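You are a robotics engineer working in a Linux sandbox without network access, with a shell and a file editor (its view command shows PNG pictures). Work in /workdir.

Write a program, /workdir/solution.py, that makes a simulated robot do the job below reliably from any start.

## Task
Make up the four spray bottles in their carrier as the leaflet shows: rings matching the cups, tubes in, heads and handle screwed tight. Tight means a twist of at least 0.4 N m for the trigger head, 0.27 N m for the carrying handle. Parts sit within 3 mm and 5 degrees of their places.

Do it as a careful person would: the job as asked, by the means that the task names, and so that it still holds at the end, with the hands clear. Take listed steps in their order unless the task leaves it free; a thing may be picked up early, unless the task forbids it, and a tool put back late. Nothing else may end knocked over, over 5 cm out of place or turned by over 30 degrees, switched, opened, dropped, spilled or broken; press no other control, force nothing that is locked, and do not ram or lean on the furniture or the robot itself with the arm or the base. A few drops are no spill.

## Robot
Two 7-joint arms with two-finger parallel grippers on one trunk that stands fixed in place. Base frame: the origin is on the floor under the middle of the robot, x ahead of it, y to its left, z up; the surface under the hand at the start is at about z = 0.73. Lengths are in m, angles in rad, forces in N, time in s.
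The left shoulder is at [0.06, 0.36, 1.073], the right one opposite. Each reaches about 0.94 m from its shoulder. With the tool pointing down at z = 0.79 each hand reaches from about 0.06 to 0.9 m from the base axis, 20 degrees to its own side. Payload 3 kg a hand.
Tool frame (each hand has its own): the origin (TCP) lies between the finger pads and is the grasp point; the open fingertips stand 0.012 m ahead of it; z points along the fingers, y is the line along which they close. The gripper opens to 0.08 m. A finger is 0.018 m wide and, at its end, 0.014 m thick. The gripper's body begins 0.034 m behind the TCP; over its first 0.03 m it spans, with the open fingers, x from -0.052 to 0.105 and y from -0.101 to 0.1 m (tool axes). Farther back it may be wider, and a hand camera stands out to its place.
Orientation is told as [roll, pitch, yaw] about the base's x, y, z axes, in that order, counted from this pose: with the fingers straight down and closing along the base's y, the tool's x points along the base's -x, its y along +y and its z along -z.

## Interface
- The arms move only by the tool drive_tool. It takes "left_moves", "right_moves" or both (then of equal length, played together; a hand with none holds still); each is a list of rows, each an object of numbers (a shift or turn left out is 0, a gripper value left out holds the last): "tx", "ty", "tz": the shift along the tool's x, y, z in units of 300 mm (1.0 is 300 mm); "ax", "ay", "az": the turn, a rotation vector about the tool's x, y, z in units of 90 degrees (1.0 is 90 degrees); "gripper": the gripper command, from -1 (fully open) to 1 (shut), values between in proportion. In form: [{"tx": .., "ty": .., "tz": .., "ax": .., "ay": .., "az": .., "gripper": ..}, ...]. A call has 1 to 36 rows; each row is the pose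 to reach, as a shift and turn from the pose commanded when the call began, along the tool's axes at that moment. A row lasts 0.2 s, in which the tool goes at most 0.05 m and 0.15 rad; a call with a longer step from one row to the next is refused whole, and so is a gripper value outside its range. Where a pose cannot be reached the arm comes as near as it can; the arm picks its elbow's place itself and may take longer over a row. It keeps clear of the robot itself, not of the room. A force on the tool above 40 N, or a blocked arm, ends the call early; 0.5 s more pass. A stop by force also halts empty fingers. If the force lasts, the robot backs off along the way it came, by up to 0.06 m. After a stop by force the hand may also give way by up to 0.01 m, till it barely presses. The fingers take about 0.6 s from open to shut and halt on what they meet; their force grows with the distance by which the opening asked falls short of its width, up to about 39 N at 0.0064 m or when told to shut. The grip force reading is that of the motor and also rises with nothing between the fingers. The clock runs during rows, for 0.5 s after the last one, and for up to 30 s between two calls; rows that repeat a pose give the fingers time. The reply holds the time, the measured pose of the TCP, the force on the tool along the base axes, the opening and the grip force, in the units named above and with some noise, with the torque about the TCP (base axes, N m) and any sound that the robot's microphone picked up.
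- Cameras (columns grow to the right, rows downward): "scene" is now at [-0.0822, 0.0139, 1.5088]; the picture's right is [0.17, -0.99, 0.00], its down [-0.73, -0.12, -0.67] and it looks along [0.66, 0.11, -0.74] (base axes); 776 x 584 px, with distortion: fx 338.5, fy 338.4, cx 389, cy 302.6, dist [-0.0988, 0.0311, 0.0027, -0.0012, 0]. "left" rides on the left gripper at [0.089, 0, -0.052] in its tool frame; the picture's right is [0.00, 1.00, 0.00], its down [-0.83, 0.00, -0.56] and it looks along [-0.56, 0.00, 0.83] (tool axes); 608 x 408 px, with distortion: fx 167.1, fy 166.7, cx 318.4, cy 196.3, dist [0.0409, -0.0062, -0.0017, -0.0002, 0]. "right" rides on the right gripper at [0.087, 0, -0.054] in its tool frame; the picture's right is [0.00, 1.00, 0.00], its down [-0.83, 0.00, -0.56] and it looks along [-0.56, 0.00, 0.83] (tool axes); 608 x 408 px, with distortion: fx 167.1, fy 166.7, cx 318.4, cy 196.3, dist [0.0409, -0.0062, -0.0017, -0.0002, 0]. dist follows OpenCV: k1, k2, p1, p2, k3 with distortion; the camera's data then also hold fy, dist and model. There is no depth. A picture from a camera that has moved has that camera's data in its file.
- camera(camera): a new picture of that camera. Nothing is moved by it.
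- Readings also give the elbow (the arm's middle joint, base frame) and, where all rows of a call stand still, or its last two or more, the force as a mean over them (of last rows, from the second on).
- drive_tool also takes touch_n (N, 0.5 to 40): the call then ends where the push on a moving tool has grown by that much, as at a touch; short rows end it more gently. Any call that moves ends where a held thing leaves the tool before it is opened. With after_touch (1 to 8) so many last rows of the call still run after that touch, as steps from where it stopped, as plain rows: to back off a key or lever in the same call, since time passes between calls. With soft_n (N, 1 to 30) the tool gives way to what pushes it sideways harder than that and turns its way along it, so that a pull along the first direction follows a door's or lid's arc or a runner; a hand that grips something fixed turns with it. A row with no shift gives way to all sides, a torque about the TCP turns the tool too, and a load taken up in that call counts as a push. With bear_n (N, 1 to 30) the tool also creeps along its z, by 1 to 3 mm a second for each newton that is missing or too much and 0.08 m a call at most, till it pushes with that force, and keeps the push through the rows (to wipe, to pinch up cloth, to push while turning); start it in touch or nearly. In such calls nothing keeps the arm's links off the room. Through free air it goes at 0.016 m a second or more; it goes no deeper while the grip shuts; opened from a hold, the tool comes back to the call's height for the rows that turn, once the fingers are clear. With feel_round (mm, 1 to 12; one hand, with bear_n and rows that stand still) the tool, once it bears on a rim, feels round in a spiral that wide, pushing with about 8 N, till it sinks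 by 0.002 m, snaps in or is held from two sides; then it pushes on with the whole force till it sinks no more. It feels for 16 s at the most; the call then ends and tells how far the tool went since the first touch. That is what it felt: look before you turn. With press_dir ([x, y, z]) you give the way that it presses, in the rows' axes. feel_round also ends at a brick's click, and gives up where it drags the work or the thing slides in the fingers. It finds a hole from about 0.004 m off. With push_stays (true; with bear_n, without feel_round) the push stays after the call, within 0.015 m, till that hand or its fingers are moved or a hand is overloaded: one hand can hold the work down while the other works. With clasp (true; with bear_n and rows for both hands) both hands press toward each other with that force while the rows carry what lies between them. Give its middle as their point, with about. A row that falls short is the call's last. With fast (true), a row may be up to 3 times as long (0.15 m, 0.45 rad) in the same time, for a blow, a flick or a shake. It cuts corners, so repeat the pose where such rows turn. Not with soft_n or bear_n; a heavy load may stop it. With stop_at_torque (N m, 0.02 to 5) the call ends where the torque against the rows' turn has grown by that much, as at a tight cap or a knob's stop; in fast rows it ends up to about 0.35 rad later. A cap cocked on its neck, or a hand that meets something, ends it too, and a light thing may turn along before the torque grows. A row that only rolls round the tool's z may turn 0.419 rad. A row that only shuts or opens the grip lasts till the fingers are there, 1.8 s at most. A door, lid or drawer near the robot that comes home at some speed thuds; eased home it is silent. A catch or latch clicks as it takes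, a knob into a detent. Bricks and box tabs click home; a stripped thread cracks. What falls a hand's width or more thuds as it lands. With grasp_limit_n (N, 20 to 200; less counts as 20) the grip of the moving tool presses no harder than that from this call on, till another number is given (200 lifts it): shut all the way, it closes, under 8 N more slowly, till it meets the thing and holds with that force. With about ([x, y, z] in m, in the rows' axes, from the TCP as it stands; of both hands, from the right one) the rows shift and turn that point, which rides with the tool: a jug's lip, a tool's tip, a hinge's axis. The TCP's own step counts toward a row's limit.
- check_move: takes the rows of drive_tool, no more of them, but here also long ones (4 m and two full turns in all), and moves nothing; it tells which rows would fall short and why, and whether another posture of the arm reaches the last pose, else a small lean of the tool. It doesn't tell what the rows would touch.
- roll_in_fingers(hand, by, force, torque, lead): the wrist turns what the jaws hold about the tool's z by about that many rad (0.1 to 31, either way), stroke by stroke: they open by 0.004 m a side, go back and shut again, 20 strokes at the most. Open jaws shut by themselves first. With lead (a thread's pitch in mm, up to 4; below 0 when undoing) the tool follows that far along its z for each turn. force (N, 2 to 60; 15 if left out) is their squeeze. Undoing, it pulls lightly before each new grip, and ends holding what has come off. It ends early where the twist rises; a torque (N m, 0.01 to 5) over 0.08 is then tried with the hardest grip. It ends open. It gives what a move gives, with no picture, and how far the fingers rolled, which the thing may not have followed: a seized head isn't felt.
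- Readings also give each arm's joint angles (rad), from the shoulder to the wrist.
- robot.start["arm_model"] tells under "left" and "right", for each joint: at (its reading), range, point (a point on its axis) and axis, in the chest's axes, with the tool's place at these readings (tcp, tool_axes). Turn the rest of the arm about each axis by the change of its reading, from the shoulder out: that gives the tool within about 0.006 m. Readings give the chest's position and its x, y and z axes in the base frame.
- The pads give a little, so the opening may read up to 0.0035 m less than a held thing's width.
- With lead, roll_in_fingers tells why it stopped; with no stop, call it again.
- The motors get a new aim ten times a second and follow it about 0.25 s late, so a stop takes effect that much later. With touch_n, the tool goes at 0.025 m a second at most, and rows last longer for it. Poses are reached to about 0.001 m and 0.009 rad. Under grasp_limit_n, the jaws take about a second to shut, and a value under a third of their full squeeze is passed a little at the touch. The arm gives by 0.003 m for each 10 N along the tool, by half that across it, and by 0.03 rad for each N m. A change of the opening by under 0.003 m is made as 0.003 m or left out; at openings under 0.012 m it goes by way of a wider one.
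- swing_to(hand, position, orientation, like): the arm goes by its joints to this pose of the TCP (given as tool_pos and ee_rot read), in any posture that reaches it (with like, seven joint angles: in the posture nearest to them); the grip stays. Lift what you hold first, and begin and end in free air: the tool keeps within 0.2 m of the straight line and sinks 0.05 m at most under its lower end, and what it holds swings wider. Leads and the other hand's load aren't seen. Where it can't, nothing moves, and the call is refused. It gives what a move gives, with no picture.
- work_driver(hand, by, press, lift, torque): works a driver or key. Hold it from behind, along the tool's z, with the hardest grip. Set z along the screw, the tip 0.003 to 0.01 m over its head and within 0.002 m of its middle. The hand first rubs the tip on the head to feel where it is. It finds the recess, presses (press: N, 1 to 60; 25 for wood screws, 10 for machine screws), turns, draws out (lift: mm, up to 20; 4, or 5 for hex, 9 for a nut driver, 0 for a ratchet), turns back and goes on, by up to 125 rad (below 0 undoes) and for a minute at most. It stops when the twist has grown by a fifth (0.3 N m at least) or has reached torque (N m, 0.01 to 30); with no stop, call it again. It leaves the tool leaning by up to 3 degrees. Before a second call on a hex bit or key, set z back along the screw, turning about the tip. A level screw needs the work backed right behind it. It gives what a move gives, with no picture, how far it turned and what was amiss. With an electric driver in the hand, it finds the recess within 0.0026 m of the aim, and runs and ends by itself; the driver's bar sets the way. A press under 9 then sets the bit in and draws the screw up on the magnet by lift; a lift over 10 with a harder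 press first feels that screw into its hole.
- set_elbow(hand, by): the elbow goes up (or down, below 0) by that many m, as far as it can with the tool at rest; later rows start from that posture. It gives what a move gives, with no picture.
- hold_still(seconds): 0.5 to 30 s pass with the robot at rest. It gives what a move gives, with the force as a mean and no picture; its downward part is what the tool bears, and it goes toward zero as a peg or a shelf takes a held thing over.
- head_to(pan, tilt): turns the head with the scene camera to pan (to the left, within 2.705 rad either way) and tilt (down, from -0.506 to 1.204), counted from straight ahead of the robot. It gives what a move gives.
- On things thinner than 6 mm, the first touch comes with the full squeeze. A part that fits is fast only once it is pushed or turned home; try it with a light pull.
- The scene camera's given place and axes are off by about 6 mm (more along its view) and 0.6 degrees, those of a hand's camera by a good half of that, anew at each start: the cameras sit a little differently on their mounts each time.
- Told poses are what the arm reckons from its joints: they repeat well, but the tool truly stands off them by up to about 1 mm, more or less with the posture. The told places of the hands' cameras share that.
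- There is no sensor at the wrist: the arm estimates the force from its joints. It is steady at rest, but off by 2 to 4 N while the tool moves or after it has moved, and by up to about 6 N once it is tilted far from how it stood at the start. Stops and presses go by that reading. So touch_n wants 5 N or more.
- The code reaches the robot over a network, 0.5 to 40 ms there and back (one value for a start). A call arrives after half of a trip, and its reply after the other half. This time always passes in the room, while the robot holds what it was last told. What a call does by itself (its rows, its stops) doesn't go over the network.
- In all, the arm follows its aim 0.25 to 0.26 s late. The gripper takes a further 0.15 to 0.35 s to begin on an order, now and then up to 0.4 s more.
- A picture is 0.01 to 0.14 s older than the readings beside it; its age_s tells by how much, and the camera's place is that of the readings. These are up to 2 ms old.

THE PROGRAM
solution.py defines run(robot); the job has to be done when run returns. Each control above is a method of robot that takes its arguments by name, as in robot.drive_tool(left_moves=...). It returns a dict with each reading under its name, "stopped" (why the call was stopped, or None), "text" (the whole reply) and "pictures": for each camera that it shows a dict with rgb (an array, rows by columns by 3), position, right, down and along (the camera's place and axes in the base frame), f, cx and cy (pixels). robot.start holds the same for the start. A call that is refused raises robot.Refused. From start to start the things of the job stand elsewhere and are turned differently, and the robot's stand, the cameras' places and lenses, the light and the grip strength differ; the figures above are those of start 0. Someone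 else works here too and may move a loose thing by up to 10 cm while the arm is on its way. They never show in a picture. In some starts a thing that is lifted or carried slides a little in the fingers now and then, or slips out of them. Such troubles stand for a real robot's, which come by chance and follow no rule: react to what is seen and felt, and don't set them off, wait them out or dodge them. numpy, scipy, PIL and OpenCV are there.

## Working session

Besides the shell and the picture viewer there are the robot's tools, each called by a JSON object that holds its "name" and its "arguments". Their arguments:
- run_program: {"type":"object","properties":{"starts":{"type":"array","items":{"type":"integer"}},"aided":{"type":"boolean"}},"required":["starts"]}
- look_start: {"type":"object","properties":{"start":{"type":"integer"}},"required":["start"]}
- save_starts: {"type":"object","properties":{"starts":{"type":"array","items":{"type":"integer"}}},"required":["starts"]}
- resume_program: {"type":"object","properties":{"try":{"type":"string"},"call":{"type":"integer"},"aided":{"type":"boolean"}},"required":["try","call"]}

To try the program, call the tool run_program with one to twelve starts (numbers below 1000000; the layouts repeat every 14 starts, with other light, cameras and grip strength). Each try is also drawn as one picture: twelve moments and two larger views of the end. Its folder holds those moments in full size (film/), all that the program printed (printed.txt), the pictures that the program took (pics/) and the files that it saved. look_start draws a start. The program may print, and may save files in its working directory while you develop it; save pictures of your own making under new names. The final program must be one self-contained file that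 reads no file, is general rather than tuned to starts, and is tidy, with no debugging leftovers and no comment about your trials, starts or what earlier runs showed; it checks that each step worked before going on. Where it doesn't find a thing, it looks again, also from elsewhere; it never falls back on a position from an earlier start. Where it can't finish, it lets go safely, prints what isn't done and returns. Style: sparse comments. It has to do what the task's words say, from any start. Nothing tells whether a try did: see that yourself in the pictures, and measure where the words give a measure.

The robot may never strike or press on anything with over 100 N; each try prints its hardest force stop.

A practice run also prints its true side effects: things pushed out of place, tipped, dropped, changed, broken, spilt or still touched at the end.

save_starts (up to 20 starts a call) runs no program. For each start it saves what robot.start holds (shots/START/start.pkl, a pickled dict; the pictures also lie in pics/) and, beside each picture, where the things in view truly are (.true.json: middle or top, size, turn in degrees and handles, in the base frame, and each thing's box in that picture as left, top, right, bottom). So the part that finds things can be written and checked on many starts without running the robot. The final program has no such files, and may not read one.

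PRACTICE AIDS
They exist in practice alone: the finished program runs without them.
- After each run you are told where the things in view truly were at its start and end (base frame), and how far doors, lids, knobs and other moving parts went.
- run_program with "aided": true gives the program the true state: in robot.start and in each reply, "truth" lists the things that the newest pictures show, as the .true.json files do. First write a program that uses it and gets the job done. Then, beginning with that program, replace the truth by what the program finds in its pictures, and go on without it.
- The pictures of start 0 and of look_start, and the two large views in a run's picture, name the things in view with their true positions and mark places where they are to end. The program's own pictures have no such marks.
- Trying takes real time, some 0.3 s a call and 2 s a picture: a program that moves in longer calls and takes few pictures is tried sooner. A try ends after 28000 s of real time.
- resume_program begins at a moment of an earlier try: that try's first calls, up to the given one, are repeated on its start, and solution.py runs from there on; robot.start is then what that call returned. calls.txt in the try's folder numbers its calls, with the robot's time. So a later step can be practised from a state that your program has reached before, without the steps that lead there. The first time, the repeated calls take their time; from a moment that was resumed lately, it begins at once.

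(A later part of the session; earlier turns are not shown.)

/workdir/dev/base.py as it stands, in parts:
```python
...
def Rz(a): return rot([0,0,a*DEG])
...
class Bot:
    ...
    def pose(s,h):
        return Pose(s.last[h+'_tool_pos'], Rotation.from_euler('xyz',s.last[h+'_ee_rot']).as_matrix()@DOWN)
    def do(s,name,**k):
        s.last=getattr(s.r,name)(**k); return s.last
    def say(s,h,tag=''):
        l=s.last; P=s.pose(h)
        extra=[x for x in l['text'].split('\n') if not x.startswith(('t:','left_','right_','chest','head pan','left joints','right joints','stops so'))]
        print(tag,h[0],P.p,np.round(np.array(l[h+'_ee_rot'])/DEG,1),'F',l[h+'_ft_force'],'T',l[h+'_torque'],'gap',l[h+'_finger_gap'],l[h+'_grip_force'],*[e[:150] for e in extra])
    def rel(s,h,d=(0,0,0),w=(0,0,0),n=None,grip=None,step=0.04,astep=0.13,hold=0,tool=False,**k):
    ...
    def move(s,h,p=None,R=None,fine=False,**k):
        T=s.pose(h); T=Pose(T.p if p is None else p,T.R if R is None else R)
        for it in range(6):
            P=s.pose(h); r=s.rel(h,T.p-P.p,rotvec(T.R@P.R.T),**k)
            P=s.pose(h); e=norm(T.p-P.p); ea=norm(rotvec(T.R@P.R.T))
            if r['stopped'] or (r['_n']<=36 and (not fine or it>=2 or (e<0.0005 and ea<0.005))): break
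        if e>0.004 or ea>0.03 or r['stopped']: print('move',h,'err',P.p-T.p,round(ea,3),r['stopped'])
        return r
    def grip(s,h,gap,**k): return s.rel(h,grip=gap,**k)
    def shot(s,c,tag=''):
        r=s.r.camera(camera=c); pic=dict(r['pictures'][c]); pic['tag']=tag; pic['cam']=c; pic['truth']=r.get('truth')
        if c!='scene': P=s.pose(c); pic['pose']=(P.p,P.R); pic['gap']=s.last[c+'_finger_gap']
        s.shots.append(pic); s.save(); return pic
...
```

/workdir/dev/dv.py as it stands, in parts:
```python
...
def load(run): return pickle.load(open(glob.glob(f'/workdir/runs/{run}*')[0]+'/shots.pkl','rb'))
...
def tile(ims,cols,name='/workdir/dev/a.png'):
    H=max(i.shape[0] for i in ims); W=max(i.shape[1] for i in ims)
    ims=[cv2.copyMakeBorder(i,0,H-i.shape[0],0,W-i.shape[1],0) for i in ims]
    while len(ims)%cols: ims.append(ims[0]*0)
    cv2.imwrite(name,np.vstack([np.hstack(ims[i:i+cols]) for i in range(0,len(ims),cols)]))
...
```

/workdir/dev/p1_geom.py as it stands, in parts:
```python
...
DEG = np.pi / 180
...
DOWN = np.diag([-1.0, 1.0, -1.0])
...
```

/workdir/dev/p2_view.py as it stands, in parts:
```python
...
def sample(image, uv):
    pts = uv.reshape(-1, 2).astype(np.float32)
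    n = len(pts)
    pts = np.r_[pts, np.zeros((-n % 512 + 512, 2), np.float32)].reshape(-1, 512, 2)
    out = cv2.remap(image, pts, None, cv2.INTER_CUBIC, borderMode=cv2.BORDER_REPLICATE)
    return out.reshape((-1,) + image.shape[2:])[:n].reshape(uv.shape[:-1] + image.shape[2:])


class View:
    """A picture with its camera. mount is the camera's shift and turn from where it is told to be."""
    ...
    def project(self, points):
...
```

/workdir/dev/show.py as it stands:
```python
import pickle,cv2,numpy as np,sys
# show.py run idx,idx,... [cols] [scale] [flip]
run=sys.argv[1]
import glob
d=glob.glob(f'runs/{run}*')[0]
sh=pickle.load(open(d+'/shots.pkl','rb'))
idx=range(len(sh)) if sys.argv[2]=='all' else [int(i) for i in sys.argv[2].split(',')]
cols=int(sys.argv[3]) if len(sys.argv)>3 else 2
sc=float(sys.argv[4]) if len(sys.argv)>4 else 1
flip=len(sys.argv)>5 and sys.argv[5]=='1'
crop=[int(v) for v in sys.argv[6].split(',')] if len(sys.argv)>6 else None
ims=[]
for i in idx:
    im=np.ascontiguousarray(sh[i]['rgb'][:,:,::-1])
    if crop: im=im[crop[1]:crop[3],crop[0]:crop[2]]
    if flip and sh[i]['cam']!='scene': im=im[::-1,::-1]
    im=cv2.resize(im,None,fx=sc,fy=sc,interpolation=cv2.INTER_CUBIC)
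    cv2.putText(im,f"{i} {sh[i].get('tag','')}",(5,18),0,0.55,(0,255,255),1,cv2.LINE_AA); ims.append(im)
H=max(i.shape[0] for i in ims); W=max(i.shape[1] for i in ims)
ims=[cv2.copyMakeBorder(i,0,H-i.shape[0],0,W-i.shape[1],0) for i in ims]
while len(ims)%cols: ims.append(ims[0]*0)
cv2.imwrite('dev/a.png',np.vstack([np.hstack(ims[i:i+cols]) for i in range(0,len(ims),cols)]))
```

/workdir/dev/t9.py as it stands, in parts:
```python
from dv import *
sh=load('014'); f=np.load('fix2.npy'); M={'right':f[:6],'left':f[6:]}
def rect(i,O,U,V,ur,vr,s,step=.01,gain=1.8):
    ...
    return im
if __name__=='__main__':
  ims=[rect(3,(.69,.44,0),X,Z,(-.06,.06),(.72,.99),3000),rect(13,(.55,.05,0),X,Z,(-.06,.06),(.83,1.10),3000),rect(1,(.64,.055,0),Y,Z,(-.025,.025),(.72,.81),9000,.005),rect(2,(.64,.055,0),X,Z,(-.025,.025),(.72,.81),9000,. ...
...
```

```bash
cd /workdir; cut -c1-230 runs/015*/printed.txt; python dev/show.py 015 all 4 2 1 220,90,420,290
```

```text
grip l [0.6892 0.4414 0.9513] [0.  0.2 0. ] F [-0.2, -1.4, -1.1] T [0.07, -0.03, 0.12] gap 0.0209 33.3
 l [0.6387 0.0559 1.0103] [-0.1  0.  89.8] F [-0.7, -0.8, -1.8] T [0.09, 0.02, 0.04] gap 0.0209 33.3
touch l [0.639  0.0548 0.9867] [-0.1  0.1 90.3] F [2.1, -1.3, -0.8] T [0.0, 0.31, 0.09] gap 0.0209 32.7 stopped in row 1 (left hand): the force on the tool changed by as much as was asked; the commanded pose now lies on the row's 
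bear l [0.6394 0.0547 0.9865] [ 0.   0.1 90.3] F [2.3, -0.7, 9.0] T [0.17, 0.58, 0.05] gap 0.0209 32.9
0 l [0.6393 0.0548 0.9865] [ 0.   0.1 81.2] F [2.1, -1.1, 7.9] T [0.3, 0.39, -0.05] gap 0.0209 33.2 left hand out of reach, approached as far as the arm can: row 1 (row 1: the arm would meet the robot's body; short by 0.0 m and 0.
0 l [0.6393 0.0547 0.9865] [ 0.   0.1 81.2] F [2.0, -1.1, 7.9] T [0.29, 0.37, -0.02] gap 0.0209 33.1 left hand out of reach, approached as far as the arm can: row 1 (row 1: the arm would meet the robot's body; short by 0.0 m and 0
move left err [-0.0001  0.0004 -0.023 ] 0.0 None
1 l [0.6389 0.0554 0.9861] [ 0.2  0.1 81. ] F [0.9, 0.5, 4.8] T [0.05, 0.34, -0.09] gap 0.0209 33.0 left hand out of reach, approached as far as the arm can: row 1 (row 1: the arm would meet the robot's body; short by 0.0 m and 0.
1 l [0.6389 0.0554 0.9861] [ 0.2  0.1 81. ] F [1.0, 0.6, 4.9] T [0.05, 0.29, -0.07] gap 0.0209 32.9 left hand out of reach, approached as far as the arm can: row 1 (row 1: the arm would meet the robot's body; short by 0.0 m and 0.
move left err [ 0.0001  0.0001 -0.0169] 0.0 None
2 l [0.6393 0.0556 0.9863] [ 0.1  0.  81. ] F [0.7, -1.2, 1.6] T [0.21, 0.06, -0.1] gap 0.0212 33.7 left hand out of reach, approached as far as the arm can: row 1 (row 1: the arm would meet the robot's body; short by 0.0 m and 0.
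2 l [0.6392 0.0554 0.9863] [ 0.   0.  80.9] F [0.8, -1.2, 1.4] T [0.24, 0.05, -0.09] gap 0.0212 33.3 left hand out of reach, approached as far as the arm can: row 1 (row 1: the arm would meet the robot's body; short by 0.0 m and 0
move left err [ 0.      0.0004 -0.0042] 0.004 None
3 l [0.6394 0.0558 0.9863] [ 0.3 -0.3 81. ] F [-0.4, 1.9, 5.4] T [0.05, 0.09, 0.1] gap 0.0212 33.1 left hand out of reach, approached as far as the arm can: row 1 (row 1: the arm would meet the robot's body; short by 0.0 m and 0.1
3 l [0.6394 0.0556 0.9863] [ 0.3 -0.4 81. ] F [-0.3, 2.3, 5.6] T [-0.01, 0.12, 0.13] gap 0.0212 32.7 left hand out of reach, approached as far as the arm can: row 1 (row 1: the arm would meet the robot's body; short by 0.0 m and 0
move left err [-0.0001  0.     -0.0299] 0.0 None
4 l [0.6385 0.0555 0.9864] [-0.2 -0.2 84.1] F [1.2, -0.2, 1.6] T [0.11, 0.09, 0.03] gap 0.0212 32.5 left hand out of reach, approached as far as the arm can: row 1 (row 1: the arm would meet the robot's body; short by 0.0 m and 0.
4 l [0.6387 0.0557 0.9864] [-0.1 -0.2 84.1] F [1.2, -0.1, 2.0] T [0.11, 0.07, 0.04] gap 0.0212 33.3 left hand out of reach, approached as far as the arm can: row 1 (row 1: the arm would meet the robot's body; short by 0.0 m and 0.
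5 l [0.6393 0.0554 0.9854] [ 0.  -0.3 81.2] F [-0.7, -0.3, 2.6] T [-0.04, -0.01, 0.13] gap 0.0214 33.2 left hand out of reach, approached as far as the arm can: row 1 (row 1: the arm would meet the robot's body; short by 0.0 m and
5 l [0.6393 0.0554 0.9854] [ 0.  -0.3 81.3] F [-0.6, -0.5, 2.8] T [-0.01, 0.01, 0.14] gap 0.0214 32.9 left hand out of reach, approached as far as the arm can: row 1 (row 1: the arm would meet the robot's body; short by 0.0 m and 
move left err [-0.0001 -0.0003 -0.0318] 0.0 stopped in row 1 (left hand): the arm was blocked (arm near the other arm); the commanded pose is now the measured one
6 l [0.6385 0.0553 0.9856] [-0.3  0.  81.2] F [1.1, -0.7, 4.0] T [0.12, 0.04, 0.07] gap 0.0214 33.5 left hand out of reach, approached as far as the arm can: row 1 (row 1: the arm would meet the robot's body; short by 0.0 m and 0.
6 l [0.6386 0.0554 0.9856] [-0.3  0.  81.3] F [1.1, -0.8, 3.5] T [0.13, 0.06, 0.08] gap 0.0214 33.4 left hand out of reach, approached as far as the arm can: row 1 (row 1: the arm would meet the robot's body; short by 0.0 m and 0.
7 l [0.6391 0.056  0.9854] [ 0.  -0.1 81.2] F [1.6, -0.4, 2.3] T [0.23, -0.01, 0.02] gap 0.0214 33.1 left hand out of reach, approached as far as the arm can: row 1 (row 1: the arm would meet the robot's body; short by 0.0 m and 0
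7 l [0.6387 0.0559 0.9854] [-0.1 -0.2 81.1] F [1.6, -1.1, 2.5] T [0.22, 0.12, 0.03] gap 0.0214 33.1 left hand out of reach, approached as far as the arm can: row 1 (row 1: the arm would meet the robot's body; short by 0.0 m and 0.
move left err [-0.0001  0.     -0.0268] 0.002 None
8 l [0.639  0.056  0.9851] [ 0.  -0.1 83.8] F [0.0, -1.5, 1.9] T [0.0, -0.02, -0.14] gap 0.0214 33.0 left hand out of reach, approached as far as the arm can: row 1 (row 1: the arm would meet the robot's body; short by 0.0 m and 0
8 l [0.639  0.0561 0.9851] [ 0.  -0.1 83.7] F [1.6, -1.5, -0.5] T [0.05, 0.04, -0.07] gap 0.0214 33.0 left hand out of reach, approached as far as the arm can: row 1 (row 1: the arm would meet the robot's body; short by 0.0 m and 
```

View /workdir/dev/a.png

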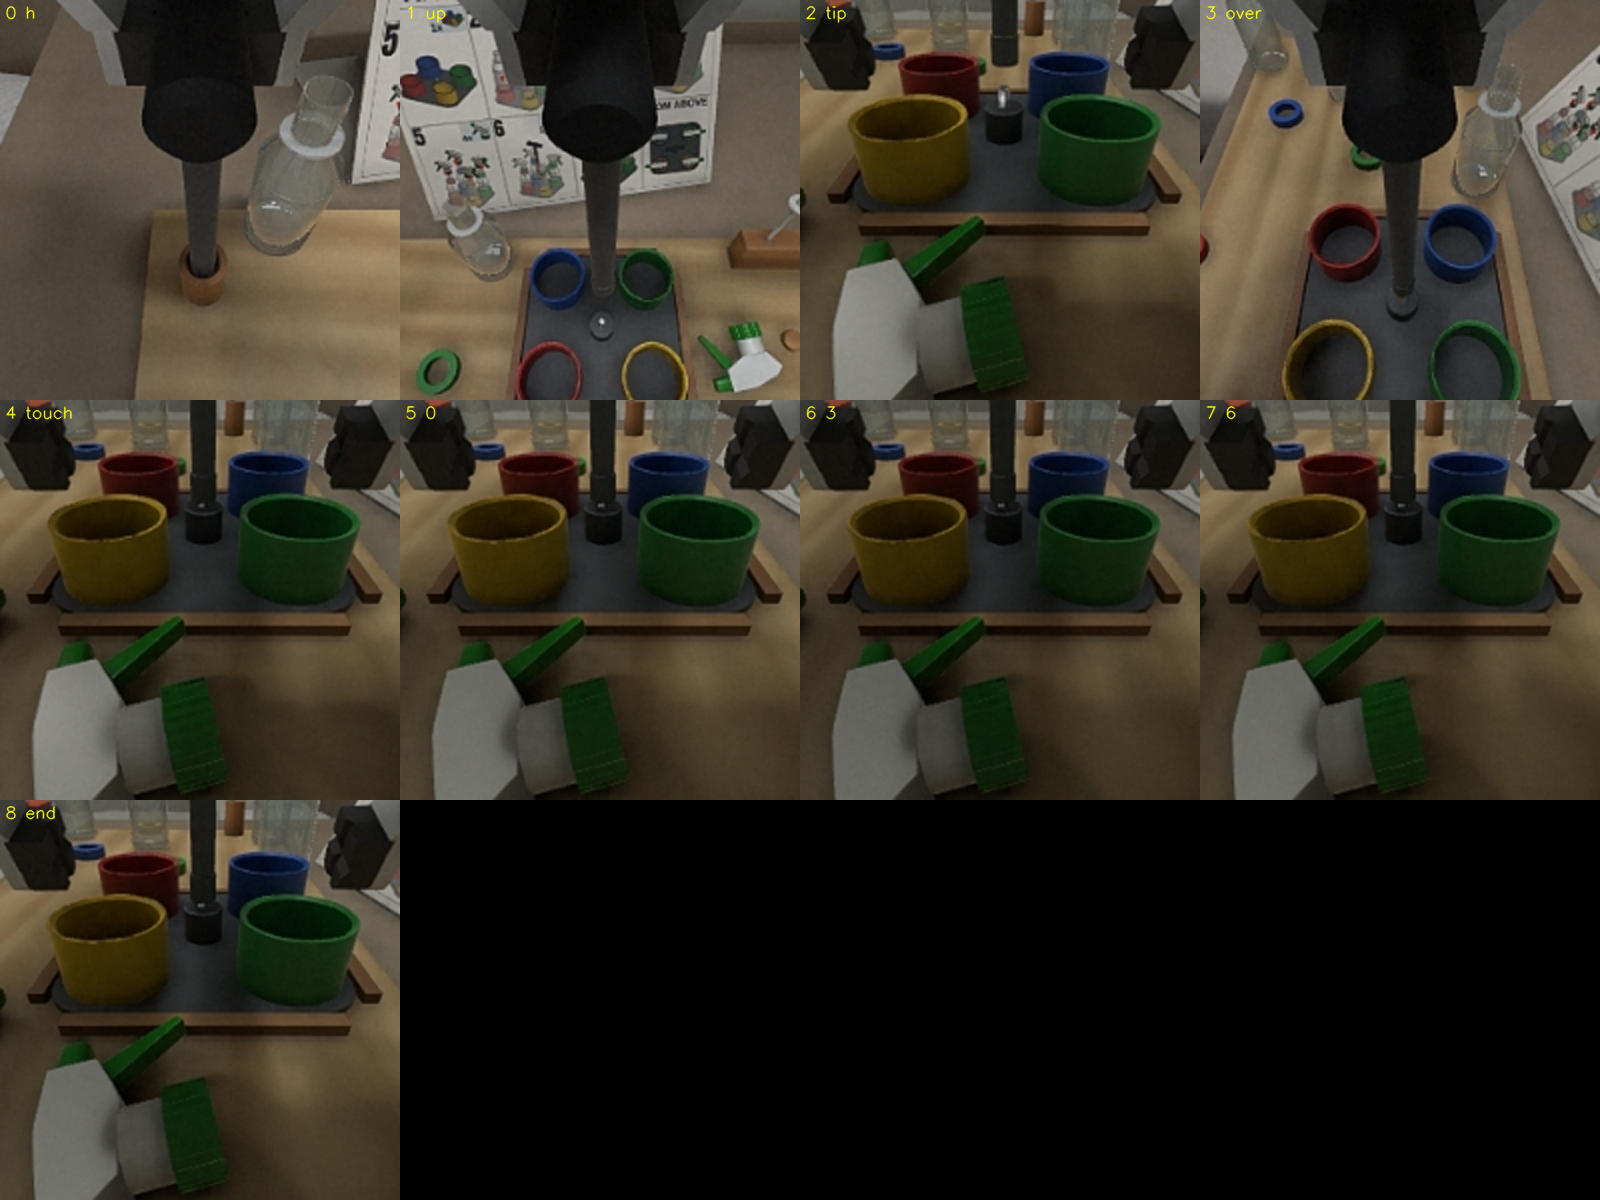

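```bash
cd /workdir; sed -n 14,32p runs/015*/calls.txt | tr '\n' ';'
cat > dev/e1.py <<'E'
def run(robot):
    b=Bot(robot); L,R='left','right'
    b.say(L); b.move(R,[.6,-.3,1.0])
    for i in range(9):
        for k in range(2):
            r=b.rel(L,w=[0,0,np.pi/2],tool=True,astep=.2,bear_n=8,stop_at_torque=.45); b.say(L,f'{i}')
            if r['stopped']: break
        if r['stopped']: break
        P=b.pose(L); b.grip(L,.05); b.move(L,P.p+[0,0,.032]); b.rel(L,w=[0,0,-np.pi],tool=True,astep=.4); b.move(L,[.6387,.0555,P.p[2]],Rz(90)@DOWN,fine=True); b.grip(L,0)
    b.rel(L,w=[0,0,-3*DEG],tool=True,hold=2); b.say(L)
    for i in range(12):
        b.rel(L,w=[0,0,2*DEG],tool=True,hold=2); b.say(L)
    b.shot(R,'end'); print([x for x in b.shots[-1]['truth'] if 'handle' in x['name']])
E
cat dev/base.py dev/e1.py > solution.py
```

```text
14 15.0 s camera;15 18.2 s drive_tool;16 18.9 s drive_tool;17 22.1 s drive_tool;18 23.9 s drive_tool;19 24.6 s drive_tool;20 24.6 s camera;21 24.7 s camera;22 26.6 s drive_tool;23 26.6 s camera;24 28.2 s drive_tool;25 28.9 s drive_tool;26 29.6 s drive_tool;27 31.2 s drive_tool;28 31.9 s drive_tool;29 33.8 s drive_tool;30 35.1 s drive_tool;31 35.9 s drive_tool;32 37.7 s drive_tool;
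```

{"name": "resume_program", "arguments": {"try": "015_start1", "call": 24, "aided": true}}

```text
start 1: the program ran to its end; ended at 158 s after 94 calls; force stops 1, the hardest at 43 N; side effects: set handle is still touched; picture: runs/016_start1/film.png
truly, at the start (base frame, m): clear bottle middle [0.44, 0.414, 0.816], turned 85.0 degrees; red neck ring middle [0.425, 0.107, 0.747], turned -72.0 degrees; dip tube middle [0.731, -0.143, 0.818], turned -90.0 degrees; clear bottle middle [0.562, 0.35, 0.816], turned -83.0 degrees; blue neck ring middle [0.486, 0.301, 0.747], turned 41.0 degrees; dip tube middle [0.73, -0.197, 0.818], turned -90.0 degrees; clear bottle middle [0.723, 0.197, 0.816], turned 59.0 degrees; yellow neck ring middle [0.547, 0.458, 0.747], turned 74.0 degrees; dip tube middle [0.729, -0.251, 0.818], turned -90.0 degrees; clear bottle middle [0.739, 0.379, 0.816], turned -169.0 degrees; green neck ring middle [0.598, 0.233, 0.747], turned 32.0 degrees; dip tube middle [0.73, -0.307, 0.818], turned -90.0 degrees; trigger head middle [0.501, -0.055, 0.754], turned -7.0 degrees; trigger head middle [0.612, -0.097, 0.754], turned -79.0 degrees; trigger head middle [0.498, -0.379, 0.75], turned 72.0 degrees; trigger head middle [0.513, -0.122, 0.754], turned -7.0 degrees
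truly, at the end (base frame, m): clear bottle middle [0.44, 0.414, 0.816], turned 85.0 degrees; red neck ring middle [0.425, 0.107, 0.747], turned -72.0 degrees; dip tube middle [0.731, -0.143, 0.818], turned -90.0 degrees; clear bottle middle [0.562, 0.35, 0.816], turned -83.0 degrees; blue neck ring middle [0.486, 0.301, 0.747], turned 41.0 degrees; dip tube middle [0.73, -0.197, 0.818], turned -90.0 degrees; clear bottle middle [0.723, 0.197, 0.816], turned 59.0 degrees; yellow neck ring middle [0.547, 0.458, 0.747], turned 74.0 degrees; dip tube middle [0.729, -0.251, 0.818], turned -90.0 degrees; clear bottle middle [0.739, 0.379, 0.816], turned -169.0 degrees; green neck ring middle [0.598, 0.233, 0.747], turned 32.0 degrees; dip tube middle [0.73, -0.307, 0.818], turned -90.0 degrees; trigger head middle [0.501, -0.055, 0.754], turned -7.0 degrees; trigger head middle [0.612, -0.097, 0.754], turned -79.0 degrees; trigger head middle [0.498, -0.379, 0.75], turned 72.0 degrees; trigger head middle [0.513, -0.122, 0.754], turned -7.0 degrees
 0.0019 -0.0042] 0.007 None
4 l [0.6393 0.0559 1.0109] [0.1 0.1 0.2] F [-1.3, 0.6, 7.8] T [0.07, 0.17, 0.03] gap 0.0 23.2
4 l [0.6392 0.0559 1.0106] [  0.2  -0.2 -89.8] F [2.7, 3.7, 8.8] T [-0.07, 0.43, -0.02] gap 0.0 23.2
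5 l [0.638  0.0554 1.0102] [ 0.   0.1 -0.1] F [-5.1, 1.9, 8.1] T [0.11, 0.09, -0.06] gap 0.0 25.3
5 l [0.6402 0.0565 1.0102] [  0.3  -0.1 -90. ] F [0.7, 2.9, 5.5] T [0.06, -0.03, -0.11] gap 0.0 25.8
move left err [-0.0011 -0.0004 -0.006 ] 0.009 None
6 l [0.6389 0.0533 1.0097] [ 0.3 -0.3 -0.1] F [-1.6, -2.5, 6.5] T [0.04, 0.13, -0.04] gap 0.0 25.5
6 l [0.6386 0.0537 1.0104] [  0.3   0.2 -90.4] F [-6.1, 1.4, 11.8] T [0.16, -0.02, -0.12] gap 0.0 25.7
move left err [ 0.0005  0.0021 -0.0061] 0.011 None
7 l [0.64   0.0548 1.0094] [-0.2 -0.5 -0.5] F [0.6, -0.3, 7.5] T [0.15, 0.18, 0.13] gap 0.0 25.8
7 l [0.6388 0.0539 1.009 ] [  0.3   0.  -90.4] F [-1.7, -2.4, 8.3] T [0.12, 0.18, -0.01] gap 0.0 25.4
move left err [ 0.0001  0.0018 -0.0054] 0.009 None
8 l [0.639  0.0557 1.0088] [ 0.1  0.2 -0.1] F [-2.1, 2.3, 5.9] T [0.06, 0.27, -0.03] gap 0.0 25.7
8 l [0.6395 0.055  1.0087] [  0.   -0.3 -90. ] F [1.0, -1.4, 6.6] T [0.3, -0.15, 0.04] gap 0.0 24.9
move left err [-0.0003  0.0005 -0.0058] 0.001 None
 l [0.643  0.056  1.0176] [-1.   0.1 93.1] F [5.9, 0.2, 12.2] T [0.04, -0.27, -0.1] gap 0.0 23.6
 l [0.6427 0.0559 1.0176] [-1.1  0.4 91.4] F [5.1, 1.4, 12.1] T [-0.19, -0.29, -0.08] gap 0.0 24.0
 l [0.6425 0.0557 1.0176] [-1.1  0.2 89.5] F [6.1, 0.4, 10.4] T [-0.03, -0.24, 0.02] gap 0.0 23.9
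 l [0.6423 0.0553 1.0176] [-1.1  0.1 87.5] F [6.7, -0.5, 13.1] T [0.02, -0.22, 0.03] gap 0.0 23.6
 l [0.6427 0.0558 1.0174] [-1.1 -0.1 85.6] F [5.6, 0.2, 11.2] T [0.07, -0.37, 0.06] gap 0.0 23.7
 l [0.6424 0.0552 1.0174] [-1.2  0.3 83.2] F [6.5, -2.0, 13.2] T [0.09, -0.3, -0.01] gap 0.0 23.8
 l [0.6429 0.0555 1.0172] [-1.1 -0.2 81.2] F [6.4, -1.2, 11.7] T [0.13, -0.31, 0.02] gap 0.0 23.6
 l [0.6425 0.0558 1.0173] [-1.3  0.  79.3] F [6.9, -1.3, 11.3] T [0.08, -0.28, 0.0] gap 0.0 24.3
 l [0.6424 0.0553 1.0174] [-1.3  0.  77.3] F [8.3, -1.1, 10.6] T [0.08, -0.08, 0.0] gap 0.0 22.9
 l [0.643  0.0557 1.017 ] [-1.3 -0.1 75.4] F [7.9, -1.8, 10.2] T [0.07, -0.08, 0.02] gap 0.0 23.7
 l [0.6425 0.0551 1.017 ] [-1.4 -0.1 73.5] F [8.1, -2.2, 11.8] T [0.11, -0.02, 0.04] gap 0.0 23.7
 l [0.6429 0.0553 1.0169] [-1.4 -0.1 71.4] F [7.7, -1.2, 9.8] T [-0.02, -0.05, -0.07] gap 0.0 23.2
 l [0.6424 0.0552 1.017 ] [-1.5 -0.1 69.5] F [7.9, -1.3, 10.9] T [0.0, -0.03, -0.01] gap 0.0 23.9
[]
```

```bash
cd /workdir; cut -c1-150 runs/016*/printed.txt | head -12
```

```text
 l [0.6394 0.0548 0.9865] [ 0.   0.1 90.3] F [2.3, -0.7, 9.0] T [0.17, 0.58, 0.05] gap 0.0209 32.1
0 l [0.6388 0.0555 0.9862] [0.  0.2 0.2] F [-2.0, 3.4, 7.5] T [-0.13, 0.16, 0.1] gap 0.0209 32.9
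0 l [0.6396 0.0562 0.986 ] [ -0.1   0.2 -89.7] F [1.8, 2.4, 4.8] T [-0.05, 0.3, 0.14] gap 0.0209 32.7
move left err [-0.0012 -0.001  -0.0043] 0.001 None
1 l [0.6392 0.0554 0.9854] [-0.2  0.   0.5] F [-1.3, 0.6, 5.4] T [0.12, 0.24, 0.07] gap 0.0209 32.8
1 l [0.6393 0.0556 0.9851] [  0.   -0.2 -89.8] F [0.8, 2.6, 8.4] T [-0.11, 0.09, 0.19] gap 0.0209 33.2
move left err [-0.0006 -0.0004 -0.0052] 0.001 None
2 l [0.6396 0.0549 0.9841] [-0.5 -0.1  0.4] F [-1.2, 0.7, 8.2] T [-0.19, 0.35, -0.03] gap 0.0212 32.6
2 l [0.6397 0.0555 0.9839] [  0.   -0.4 -89.8] F [2.7, 1.1, 6.2] T [-0.07, 0.65, -0.02] gap 0.0212 33.3
move left err [-0.0013  0.0005 -0.0053] 0.0 None
move left err [ 0.0023 -0.0008  0.026 ] 0.017 stopped in row 1 (left hand): the force on the tool passed its limit at 43 N (the readings are from afte
3 l [0.6411 0.0543 1.0113] [-0.4 -1.  -0.5] F [-0.9, -1.3, 6.4] T [-0.22, 0.05, 0.05] gap 0.0 26.0
```

```bash
cd /workdir; cat > dev/e1.py <<'E'
def run(robot):
    b=Bot(robot); L,R='left','right'
    def full(tag):
        l=b.last; print(tag,l['t'],l['left_tool_pos'],np.round(np.array(l['left_ee_rot'])/DEG,1),l['left_ft_force'],l['left_finger_gap'],[x for x in l['text'].split('\n') if not x.startswith(('t:','left_','right_','chest','head pan','left joints','right joints','stops so'))])
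    b.move(R,[.6,-.3,1.0]); full('start')
    b.do('hold_still',seconds=1); full('still')
    b.rel(L,w=[0,0,np.pi],tool=True,astep=.4,bear_n=8,stop_at_torque=.45); full('turn')
    b.do('hold_still',seconds=1); full('still')
    b.grip(L,.05); full('open')
    b.do('hold_still',seconds=1); full('still')
    b.rel(L,[0,0,.032]); full('lift')
    b.do('hold_still',seconds=1); full('still')
    b.rel(L,[0,0,.032]); full('lift')
    b.do('hold_still',seconds=1); full('still')
    b.rel(L,w=[0,0,-np.pi],tool=True,astep=.4); full('back')
    b.do('hold_still',seconds=1); full('still')
    b.rel(L,[0,0,-.032]); full('sink')
    b.do('hold_still',seconds=1); full('still')
    b.rel(L,[0,0,.2],step=.05); full('lift')
    b.do('hold_still',seconds=1); full('still')
    b.rel(L,[0,.3,0],step=.05); full('side')
    b.do('hold_still',seconds=1); full('still')
    print(b.last.keys())
    print(robot.check_move(left_moves=[dict(tx=.3),dict(tx=.3,az=3.0),dict(tx=-2.0)]))
E
cat dev/base.py dev/e1.py > solution.py
```

```text
(no output)
```

{"name": "resume_program", "arguments": {"try": "015_start1", "call": 24}}

```text
start 1: the program ran to its end; ended at 57 s after 19 calls; force stops 0; side effects: none; picture: runs/017_start1/film.png
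truly, at the start (base frame, m): clear bottle middle [0.44, 0.414, 0.816], turned 85.0 degrees; red neck ring middle [0.425, 0.107, 0.747], turned -72.0 degrees; dip tube middle [0.731, -0.143, 0.818], turned -90.0 degrees; clear bottle middle [0.562, 0.35, 0.816], turned -83.0 degrees; blue neck ring middle [0.486, 0.301, 0.747], turned 41.0 degrees; dip tube middle [0.73, -0.197, 0.818], turned -90.0 degrees; clear bottle middle [0.723, 0.197, 0.816], turned 59.0 degrees; yellow neck ring middle [0.547, 0.458, 0.747], turned 74.0 degrees; dip tube middle [0.729, -0.251, 0.818], turned -90.0 degrees; clear bottle middle [0.739, 0.379, 0.816], turned -169.0 degrees; green neck ring middle [0.598, 0.233, 0.747], turned 32.0 degrees; dip tube middle [0.73, -0.307, 0.818], turned -90.0 degrees; trigger head middle [0.501, -0.055, 0.754], turned -7.0 degrees; trigger head middle [0.612, -0.097, 0.754], turned -79.0 degrees; trigger head middle [0.498, -0.379, 0.75], turned 72.0 degrees; trigger head middle [0.513, -0.122, 0.754], turned -7.0 degrees
truly, at the end (base frame, m): clear bottle middle [0.44, 0.414, 0.816], turned 85.0 degrees; red neck ring middle [0.425, 0.107, 0.747], turned -72.0 degrees; dip tube middle [0.731, -0.143, 0.818], turned -90.0 degrees; clear bottle middle [0.562, 0.35, 0.816], turned -83.0 degrees; blue neck ring middle [0.486, 0.301, 0.747], turned 41.0 degrees; dip tube middle [0.73, -0.197, 0.818], turned -90.0 degrees; clear bottle middle [0.723, 0.197, 0.816], turned 59.0 degrees; yellow neck ring middle [0.547, 0.458, 0.747], turned 74.0 degrees; dip tube middle [0.729, -0.251, 0.818], turned -90.0 degrees; clear bottle middle [0.739, 0.379, 0.816], turned -169.0 degrees; green neck ring middle [0.598, 0.233, 0.747], turned 32.0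 degrees; dip tube middle [0.73, -0.307, 0.818], turned -90.0 degrees; trigger head middle [0.501, -0.055, 0.754], turned -7.0 degrees; trigger head middle [0.612, -0.097, 0.754], turned -79.0 degrees; trigger head middle [0.498, -0.379, 0.75], turned 72.0 degrees; trigger head middle [0.513, -0.122, 0.754], turned -7.0 degrees
start 30.3 [0.6394, 0.0548, 0.9865] [-0.1  0.1 90.3] [3.3, -0.5, 8.3] 0.0209 []
still 31.8 [0.6393, 0.0549, 0.9865] [-0.1  0.1 90.3] [3.1, -1.8, 8.6] 0.0209 []
turn 34.5 [0.6394, 0.0562, 0.986] [ -0.1   0.2 -89.8] [1.7, 1.9, 5.0] 0.0209 []
still 36.1 [0.6394, 0.0561, 0.986] [ -0.1   0.2 -89.8] [1.8, 2.0, 4.9] 0.0209 []
open 37.6 [0.6395, 0.0562, 0.986] [ -0.1   0.2 -89.8] [1.3, -1.1, -2.7] 0.0499 []
still 39.1 [0.6395, 0.0562, 0.986] [ -0.1   0.2 -89.8] [1.1, -0.8, -2.8] 0.0499 []
lift 40.0 [0.638, 0.0552, 1.0138] [ -0.1   0.1 -89.8] [1.1, -2.0, -1.5] 0.0499 []
still 41.6 [0.638, 0.0552, 1.0133] [ -0.1   0.2 -89.8] [0.8, -1.7, -1.6] 0.0499 []
lift 42.3 [0.6383, 0.0559, 1.0451] [ -0.1   0.2 -89.8] [-0.1, -1.0, -2.8] 0.0499 []
still 43.9 [0.6381, 0.0556, 1.0453] [ -0.1   0.2 -89.8] [-0.6, -1.3, -2.3] 0.0499 []
back 46.0 [0.6384, 0.0558, 1.0456] [-0.1  0.1 90.4] [0.6, -0.2, -0.6] 0.0499 []
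still 47.6 [0.6385, 0.0554, 1.0457] [-0.1  0.1 89.9] [0.4, -0.8, 0.1] 0.0499 []
sink 48.3 [0.638, 0.0553, 1.0135] [-0.2  0.1 89.9] [-0.6, -2.0, -0.3] 0.0499 []
still 49.8 [0.6381, 0.0555, 1.0134] [-0.1  0.1 89.9] [0.0, -1.8, -1.2] 0.0499 []
lift 51.5 [0.6386, 0.055, 1.2137] [-0.1  0.1 89.9] [0.5, 0.0, -2.3] 0.0499 []
still 53.0 [0.6384, 0.055, 1.2136] [-0.1  0.1 89.9] [0.1, -0.1, -1.7] 0.0499 []
side 55.0 [0.6376, 0.3558, 1.215] [-0.2  0.3 89.8] [1.2, -0.5, -2.9] 0.0499 []
still 56.5 [0.6377, 0.3554, 1.2145] [-0.1  0.1 89.9] [1.5, 0.4, -3.1] 0.0499 []
dict_keys(['stopped', 'text', 't', 'left_tool_pos', 'left_ee_rot', 'left_ft_force', 'left_mean force', 'left_torque', 'left_finger_gap', 'left_grip_force', 'left_joint angles', 'left_elbow', 'right_tool_pos', 'right_ee_rot', 'right_ft_force', 'right_mean force', 'right_torque', 'right_finger_gap', 'right_grip_force', 'right_joint angles', 'right_elbow', 'chest position', 'chest axes', 'head pan, tilt', 'pictures'])
{'stopped': None, 'text': 'left hand would fall short: row 3 (row 3: the arm is stretched; short by 0.166 m and 1.134 rad; no clear posture reaches the last pose from here)', 'left hand would fall short': 'row 3 (row 3: the arm is stretched; short by 0.166 m and 1.134 rad; no clear posture reaches the last pose from here)', 'pictures': {}}
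```

```bash
cd /workdir/dev
cat > t10.py <<'E'
from dv import *
sh=load('014')
def top(v,z,c,xr,yr,s,step=.05,gain=1.6):
    a=np.arange(yr[1],yr[0],-1/s); b=np.arange(xr[1],xr[0],-1/s)
    P=np.zeros((len(b),len(a),3)); P[...,0]=b[:,None]+c[0]; P[...,1]=a[None]+c[1]; P[...,2]=z
    im=np.clip(sample(v.rgb,v.project(P))*gain,0,255).astype(np.uint8)[...,::-1].copy()
    for g in np.arange(np.ceil(yr[0]/step)*step,yr[1],step):
        u=min(int((yr[1]-g)*s),im.shape[1]-1); im[::4,u]=(0,200,200); cv2.putText(im,f'{g*100:.0f}',(u+1,12),0,.35,(0,255,255))
    for g in np.arange(np.ceil(xr[0]/step)*step,xr[1],step):
        u=min(int((xr[1]-g)*s),im.shape[0]-1); im[u,::4]=(0,200,200); cv2.putText(im,f'{g*100:.0f}',(1,u-1),0,.35,(0,255,255))
    return im
if __name__=='__main__':
    f=np.load('fix2.npy')
    c=(.6387,.0555)
    a=top(View(sh[10]),.735,c,(-.4,.65),(-.85,.8),700) if sh[10]['cam']=='scene' else None
    print([s['cam'] for s in sh])
    tile([top(View(sh[12]),.735,c,(-.4,.65),(-.85,.8),650),top(View(sh[11],f[6:]),.741,c,(-.3,.3),(-.55,.5),1000)],1)
E
python t10.py
```

```text
['scene', 'left', 'left', 'left', 'left', 'left', 'left', 'left', 'left', 'scene', 'left', 'left', 'scene', 'right', 'right', 'right', 'right']
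```

View /workdir/dev/a.png

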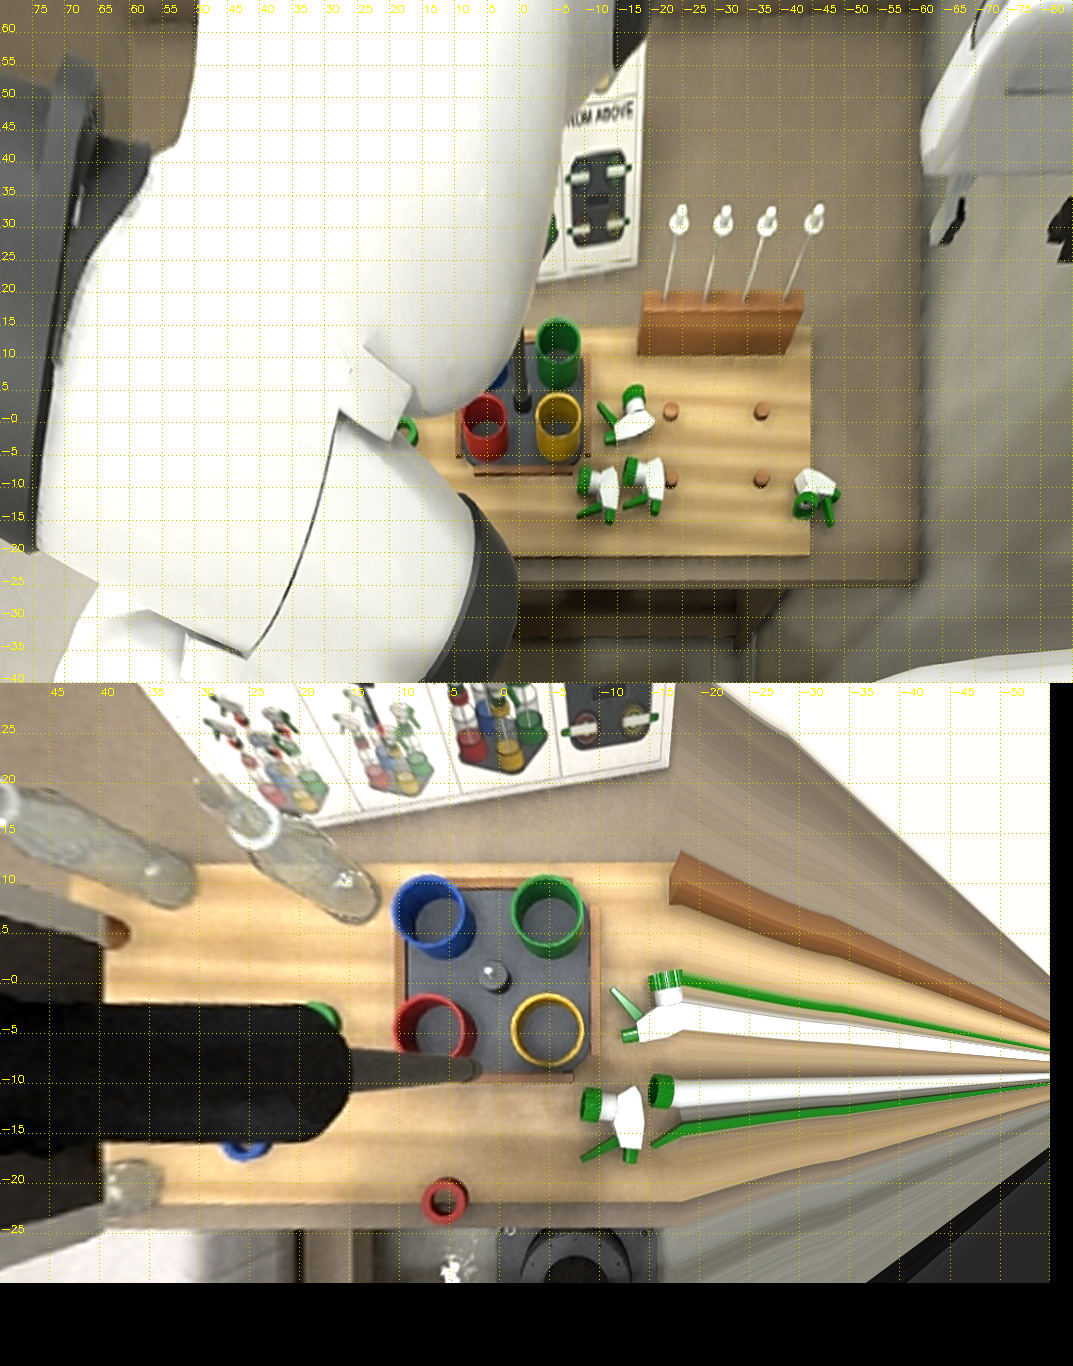

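```bash
cd /workdir/dev; cat t4.py | head -30; cat t6.py | head -30; python -c "
import numpy as np; np.set_printoptions(precision=4,suppress=True); print(np.load('head.npy'))"
```

```text
from dv import *
sh=load('005')+load('006'); fx=np.load('fix2.npy'); M={'right':fx[:6],'left':fx[6:]}
BL=[Solid(box((-.012,.012),(-.075,.075),(-.04,.012))),Solid(box((-.03,.035),(-.11,.11),(-.1,-.032)))]
V=[View(p,M[p['cam']],[(Pose(*p['pose']),BL)]) for p in sh]
ims=[]
def go(name,x,sg,model,views,show,reaches=[10,8,5,3,2,1.5]):
    S=lambda y:[(V[j],*model(y),[]) for j in views]
    x,sp,r,mk=fit_shape(x,sg,S,reaches,False); print(name,x,'\n  sp',sp*1000,[(len(a),round(np.median(abs(a)),2)) for a in r])
    for j in show: ims.append(overlay(V[j],contour(V[j],*model(x))[1],size=420,flip=True,text=name))
go('ring',[.425,.107,.741,.754,.021,.013],[.002]*6,lambda x:(Pose([x[0],x[1],0]),[tube(x[4],x[2],x[3],'red',x[5])]),[10,12,13,14,17,22],[10])
go('flange',[.723,.197,.862,.865,.018,.012],[.002,.002,.005,.005,.003,.003],lambda x:(Pose([x[0],x[1],0]),[tube(x[4],x[2],x[3],'any',x[5])]),[7,8,19,20],[7,8,19],[4,3,2,1.5])
go('tube',[.73,-.197,.880,.883,.0115,.895,.005],[.002,.002,.005,.005,.003,.003,.003],lambda x:(Pose([x[0],x[1],0]),[tube(x[4],x[2],x[3],'white'),tube(x[6],x[3],x[5],'white')]),[6,11,12,13,14,16,22],[6,13])
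def hd(x):
    B=tube(x[4],-x[5],x[5]); return Pose([x[0],x[1],0],rot([0,0,x[2]])),[Solid(B.verts[:,[2,1,0]]+[0,0,x[3]],'black'),tube(x[6],.78,x[3],'any')]
print(V[9].at_height(np.array([[378,150.],[295,230]]),.98),V[9].at_height(np.array([[302,45.]]),.78))
tile(ims+[overlay(V[8],np.array([[260,50],[380,280.]]),size=840,flip=True)],3)
from dv import *
sh=load('005')+load('006'); fx=np.load('fix2.npy'); M={'right':fx[:6],'left':fx[6:]}
BL=[Solid(box((-.012,.012),(-.075,.075),(-.04,.012))),Solid(box((-.03,.035),(-.11,.11),(-.1,-.032)))]
V=[View(p,M[p['cam']],[(Pose(*p['pose']),BL)]) for p in sh]
def prism(pts): return np.array([[x,s*w,z] for x,z,w in pts for s in (1,-1)])
s0=np.array([16,17,12.5,33, -13,33,13,33,35,41,35,58,10,60,-12,56,-21,49, 11, 5.5,51,50, 24,38,33,41,4, 50,2,54,4,4])/1000
def model(s):
    body=prism([(x,z,s[18]) for x,z in s[4:18].reshape(-1,2)])
    noz=np.vstack([circle(s[19],x,16) for x in (.034,s[20])])[:,[2,1,0]]+[0,0,s[21]]
    trig=prism([(s[22],s[23],s[26]),(s[24],s[25],s[26]),(s[27],s[28],s[31]),(s[29],s[30],s[31])])
    return [tube(s[0],0,s[1],'green'),tube(s[2],s[1],s[3],'white'),Solid(body,'white'),Solid(noz,'green'),Solid(trig,'green')]
def init(c,yaw,side,tilt=99):
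    x=-heading(yaw*DEG); z=side*np.cross(Z,x); z=z*np.sin(tilt*DEG)+Z*np.cos(tilt*DEG); R=np.c_[x,np.cross(z,x),z]
    return Pose(np.array(c)-R@[.0185,0,.03],R)
H=[init((.612,-.097,.754),-79,1),init((.501,-.055,.754),-7,1),init((.513,-.122,.754),-7,1),init((.498,-.379,.75),72,-1,97)]
views=[[0,1,3,11,12,13,14,16,17,22],[4,11,12,13,14,16,17,22],[4,11,12,13,14,17],[5]]
def poses(x): return [h.turned(x[6*i+3:6*i+6],h([.01,0,.035])).shifted(x[6*i:6*i+3]) for i,h in enumerate(H)]
def S(x):
    m=model(x[24:]); P=poses(x)
    return [(V[j],P[i],m,[(P[k],m) for k in range(4) if k!=i]) for i in range(4) for j in views[i]]
x=np.r_[np.zeros(24),s0]
x,sp,r,mk=fit_shape(x,np.r_[np.tile([.003]*3+[.1]*3,4),[.0005]*len(s0)],S,[10,8,6])
x,sp,r,mk=fit_shape(x,np.r_[np.tile([.003]*3+[.1]*3,4),[.003]*len(s0)],S,[6,5,4,3,2,2,1.5])
print(np.round(x[24:]*1000,1),'\n',np.round(sp[24:]*1000,1))
for p in poses(x): print(p.p,p([.0185,0,.03]),p.R[2])
m=model(x[24:]); P=poses(x); np.save('head.npy',x[24:]); pickle.dump([(p.p,p.R) for p in P],open('heads1.pkl','wb'))
tile([overlay(V[j],contour(V[j],P[i],m)[1],size=460,flip=True) for i,j in ((0,3),(1,4),(2,4),(3,5),(0,0),(1,12),(1,11),(0,14))],4)
[ 0.0163  0.0147  0.0131  0.033  -0.0121  0.0307  0.014   0.03    0.0362
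  0.0395  0.0351  0.0597  0.01    0.0595 -0.0148  0.053  -0.0233  0.046
  0.0087  0.007   0.051   0.0519  0.0244  0.0381  0.0337  0.0416  0.0045
  0.0515  0.0035  0.0542  0.0052  0.0051]
```

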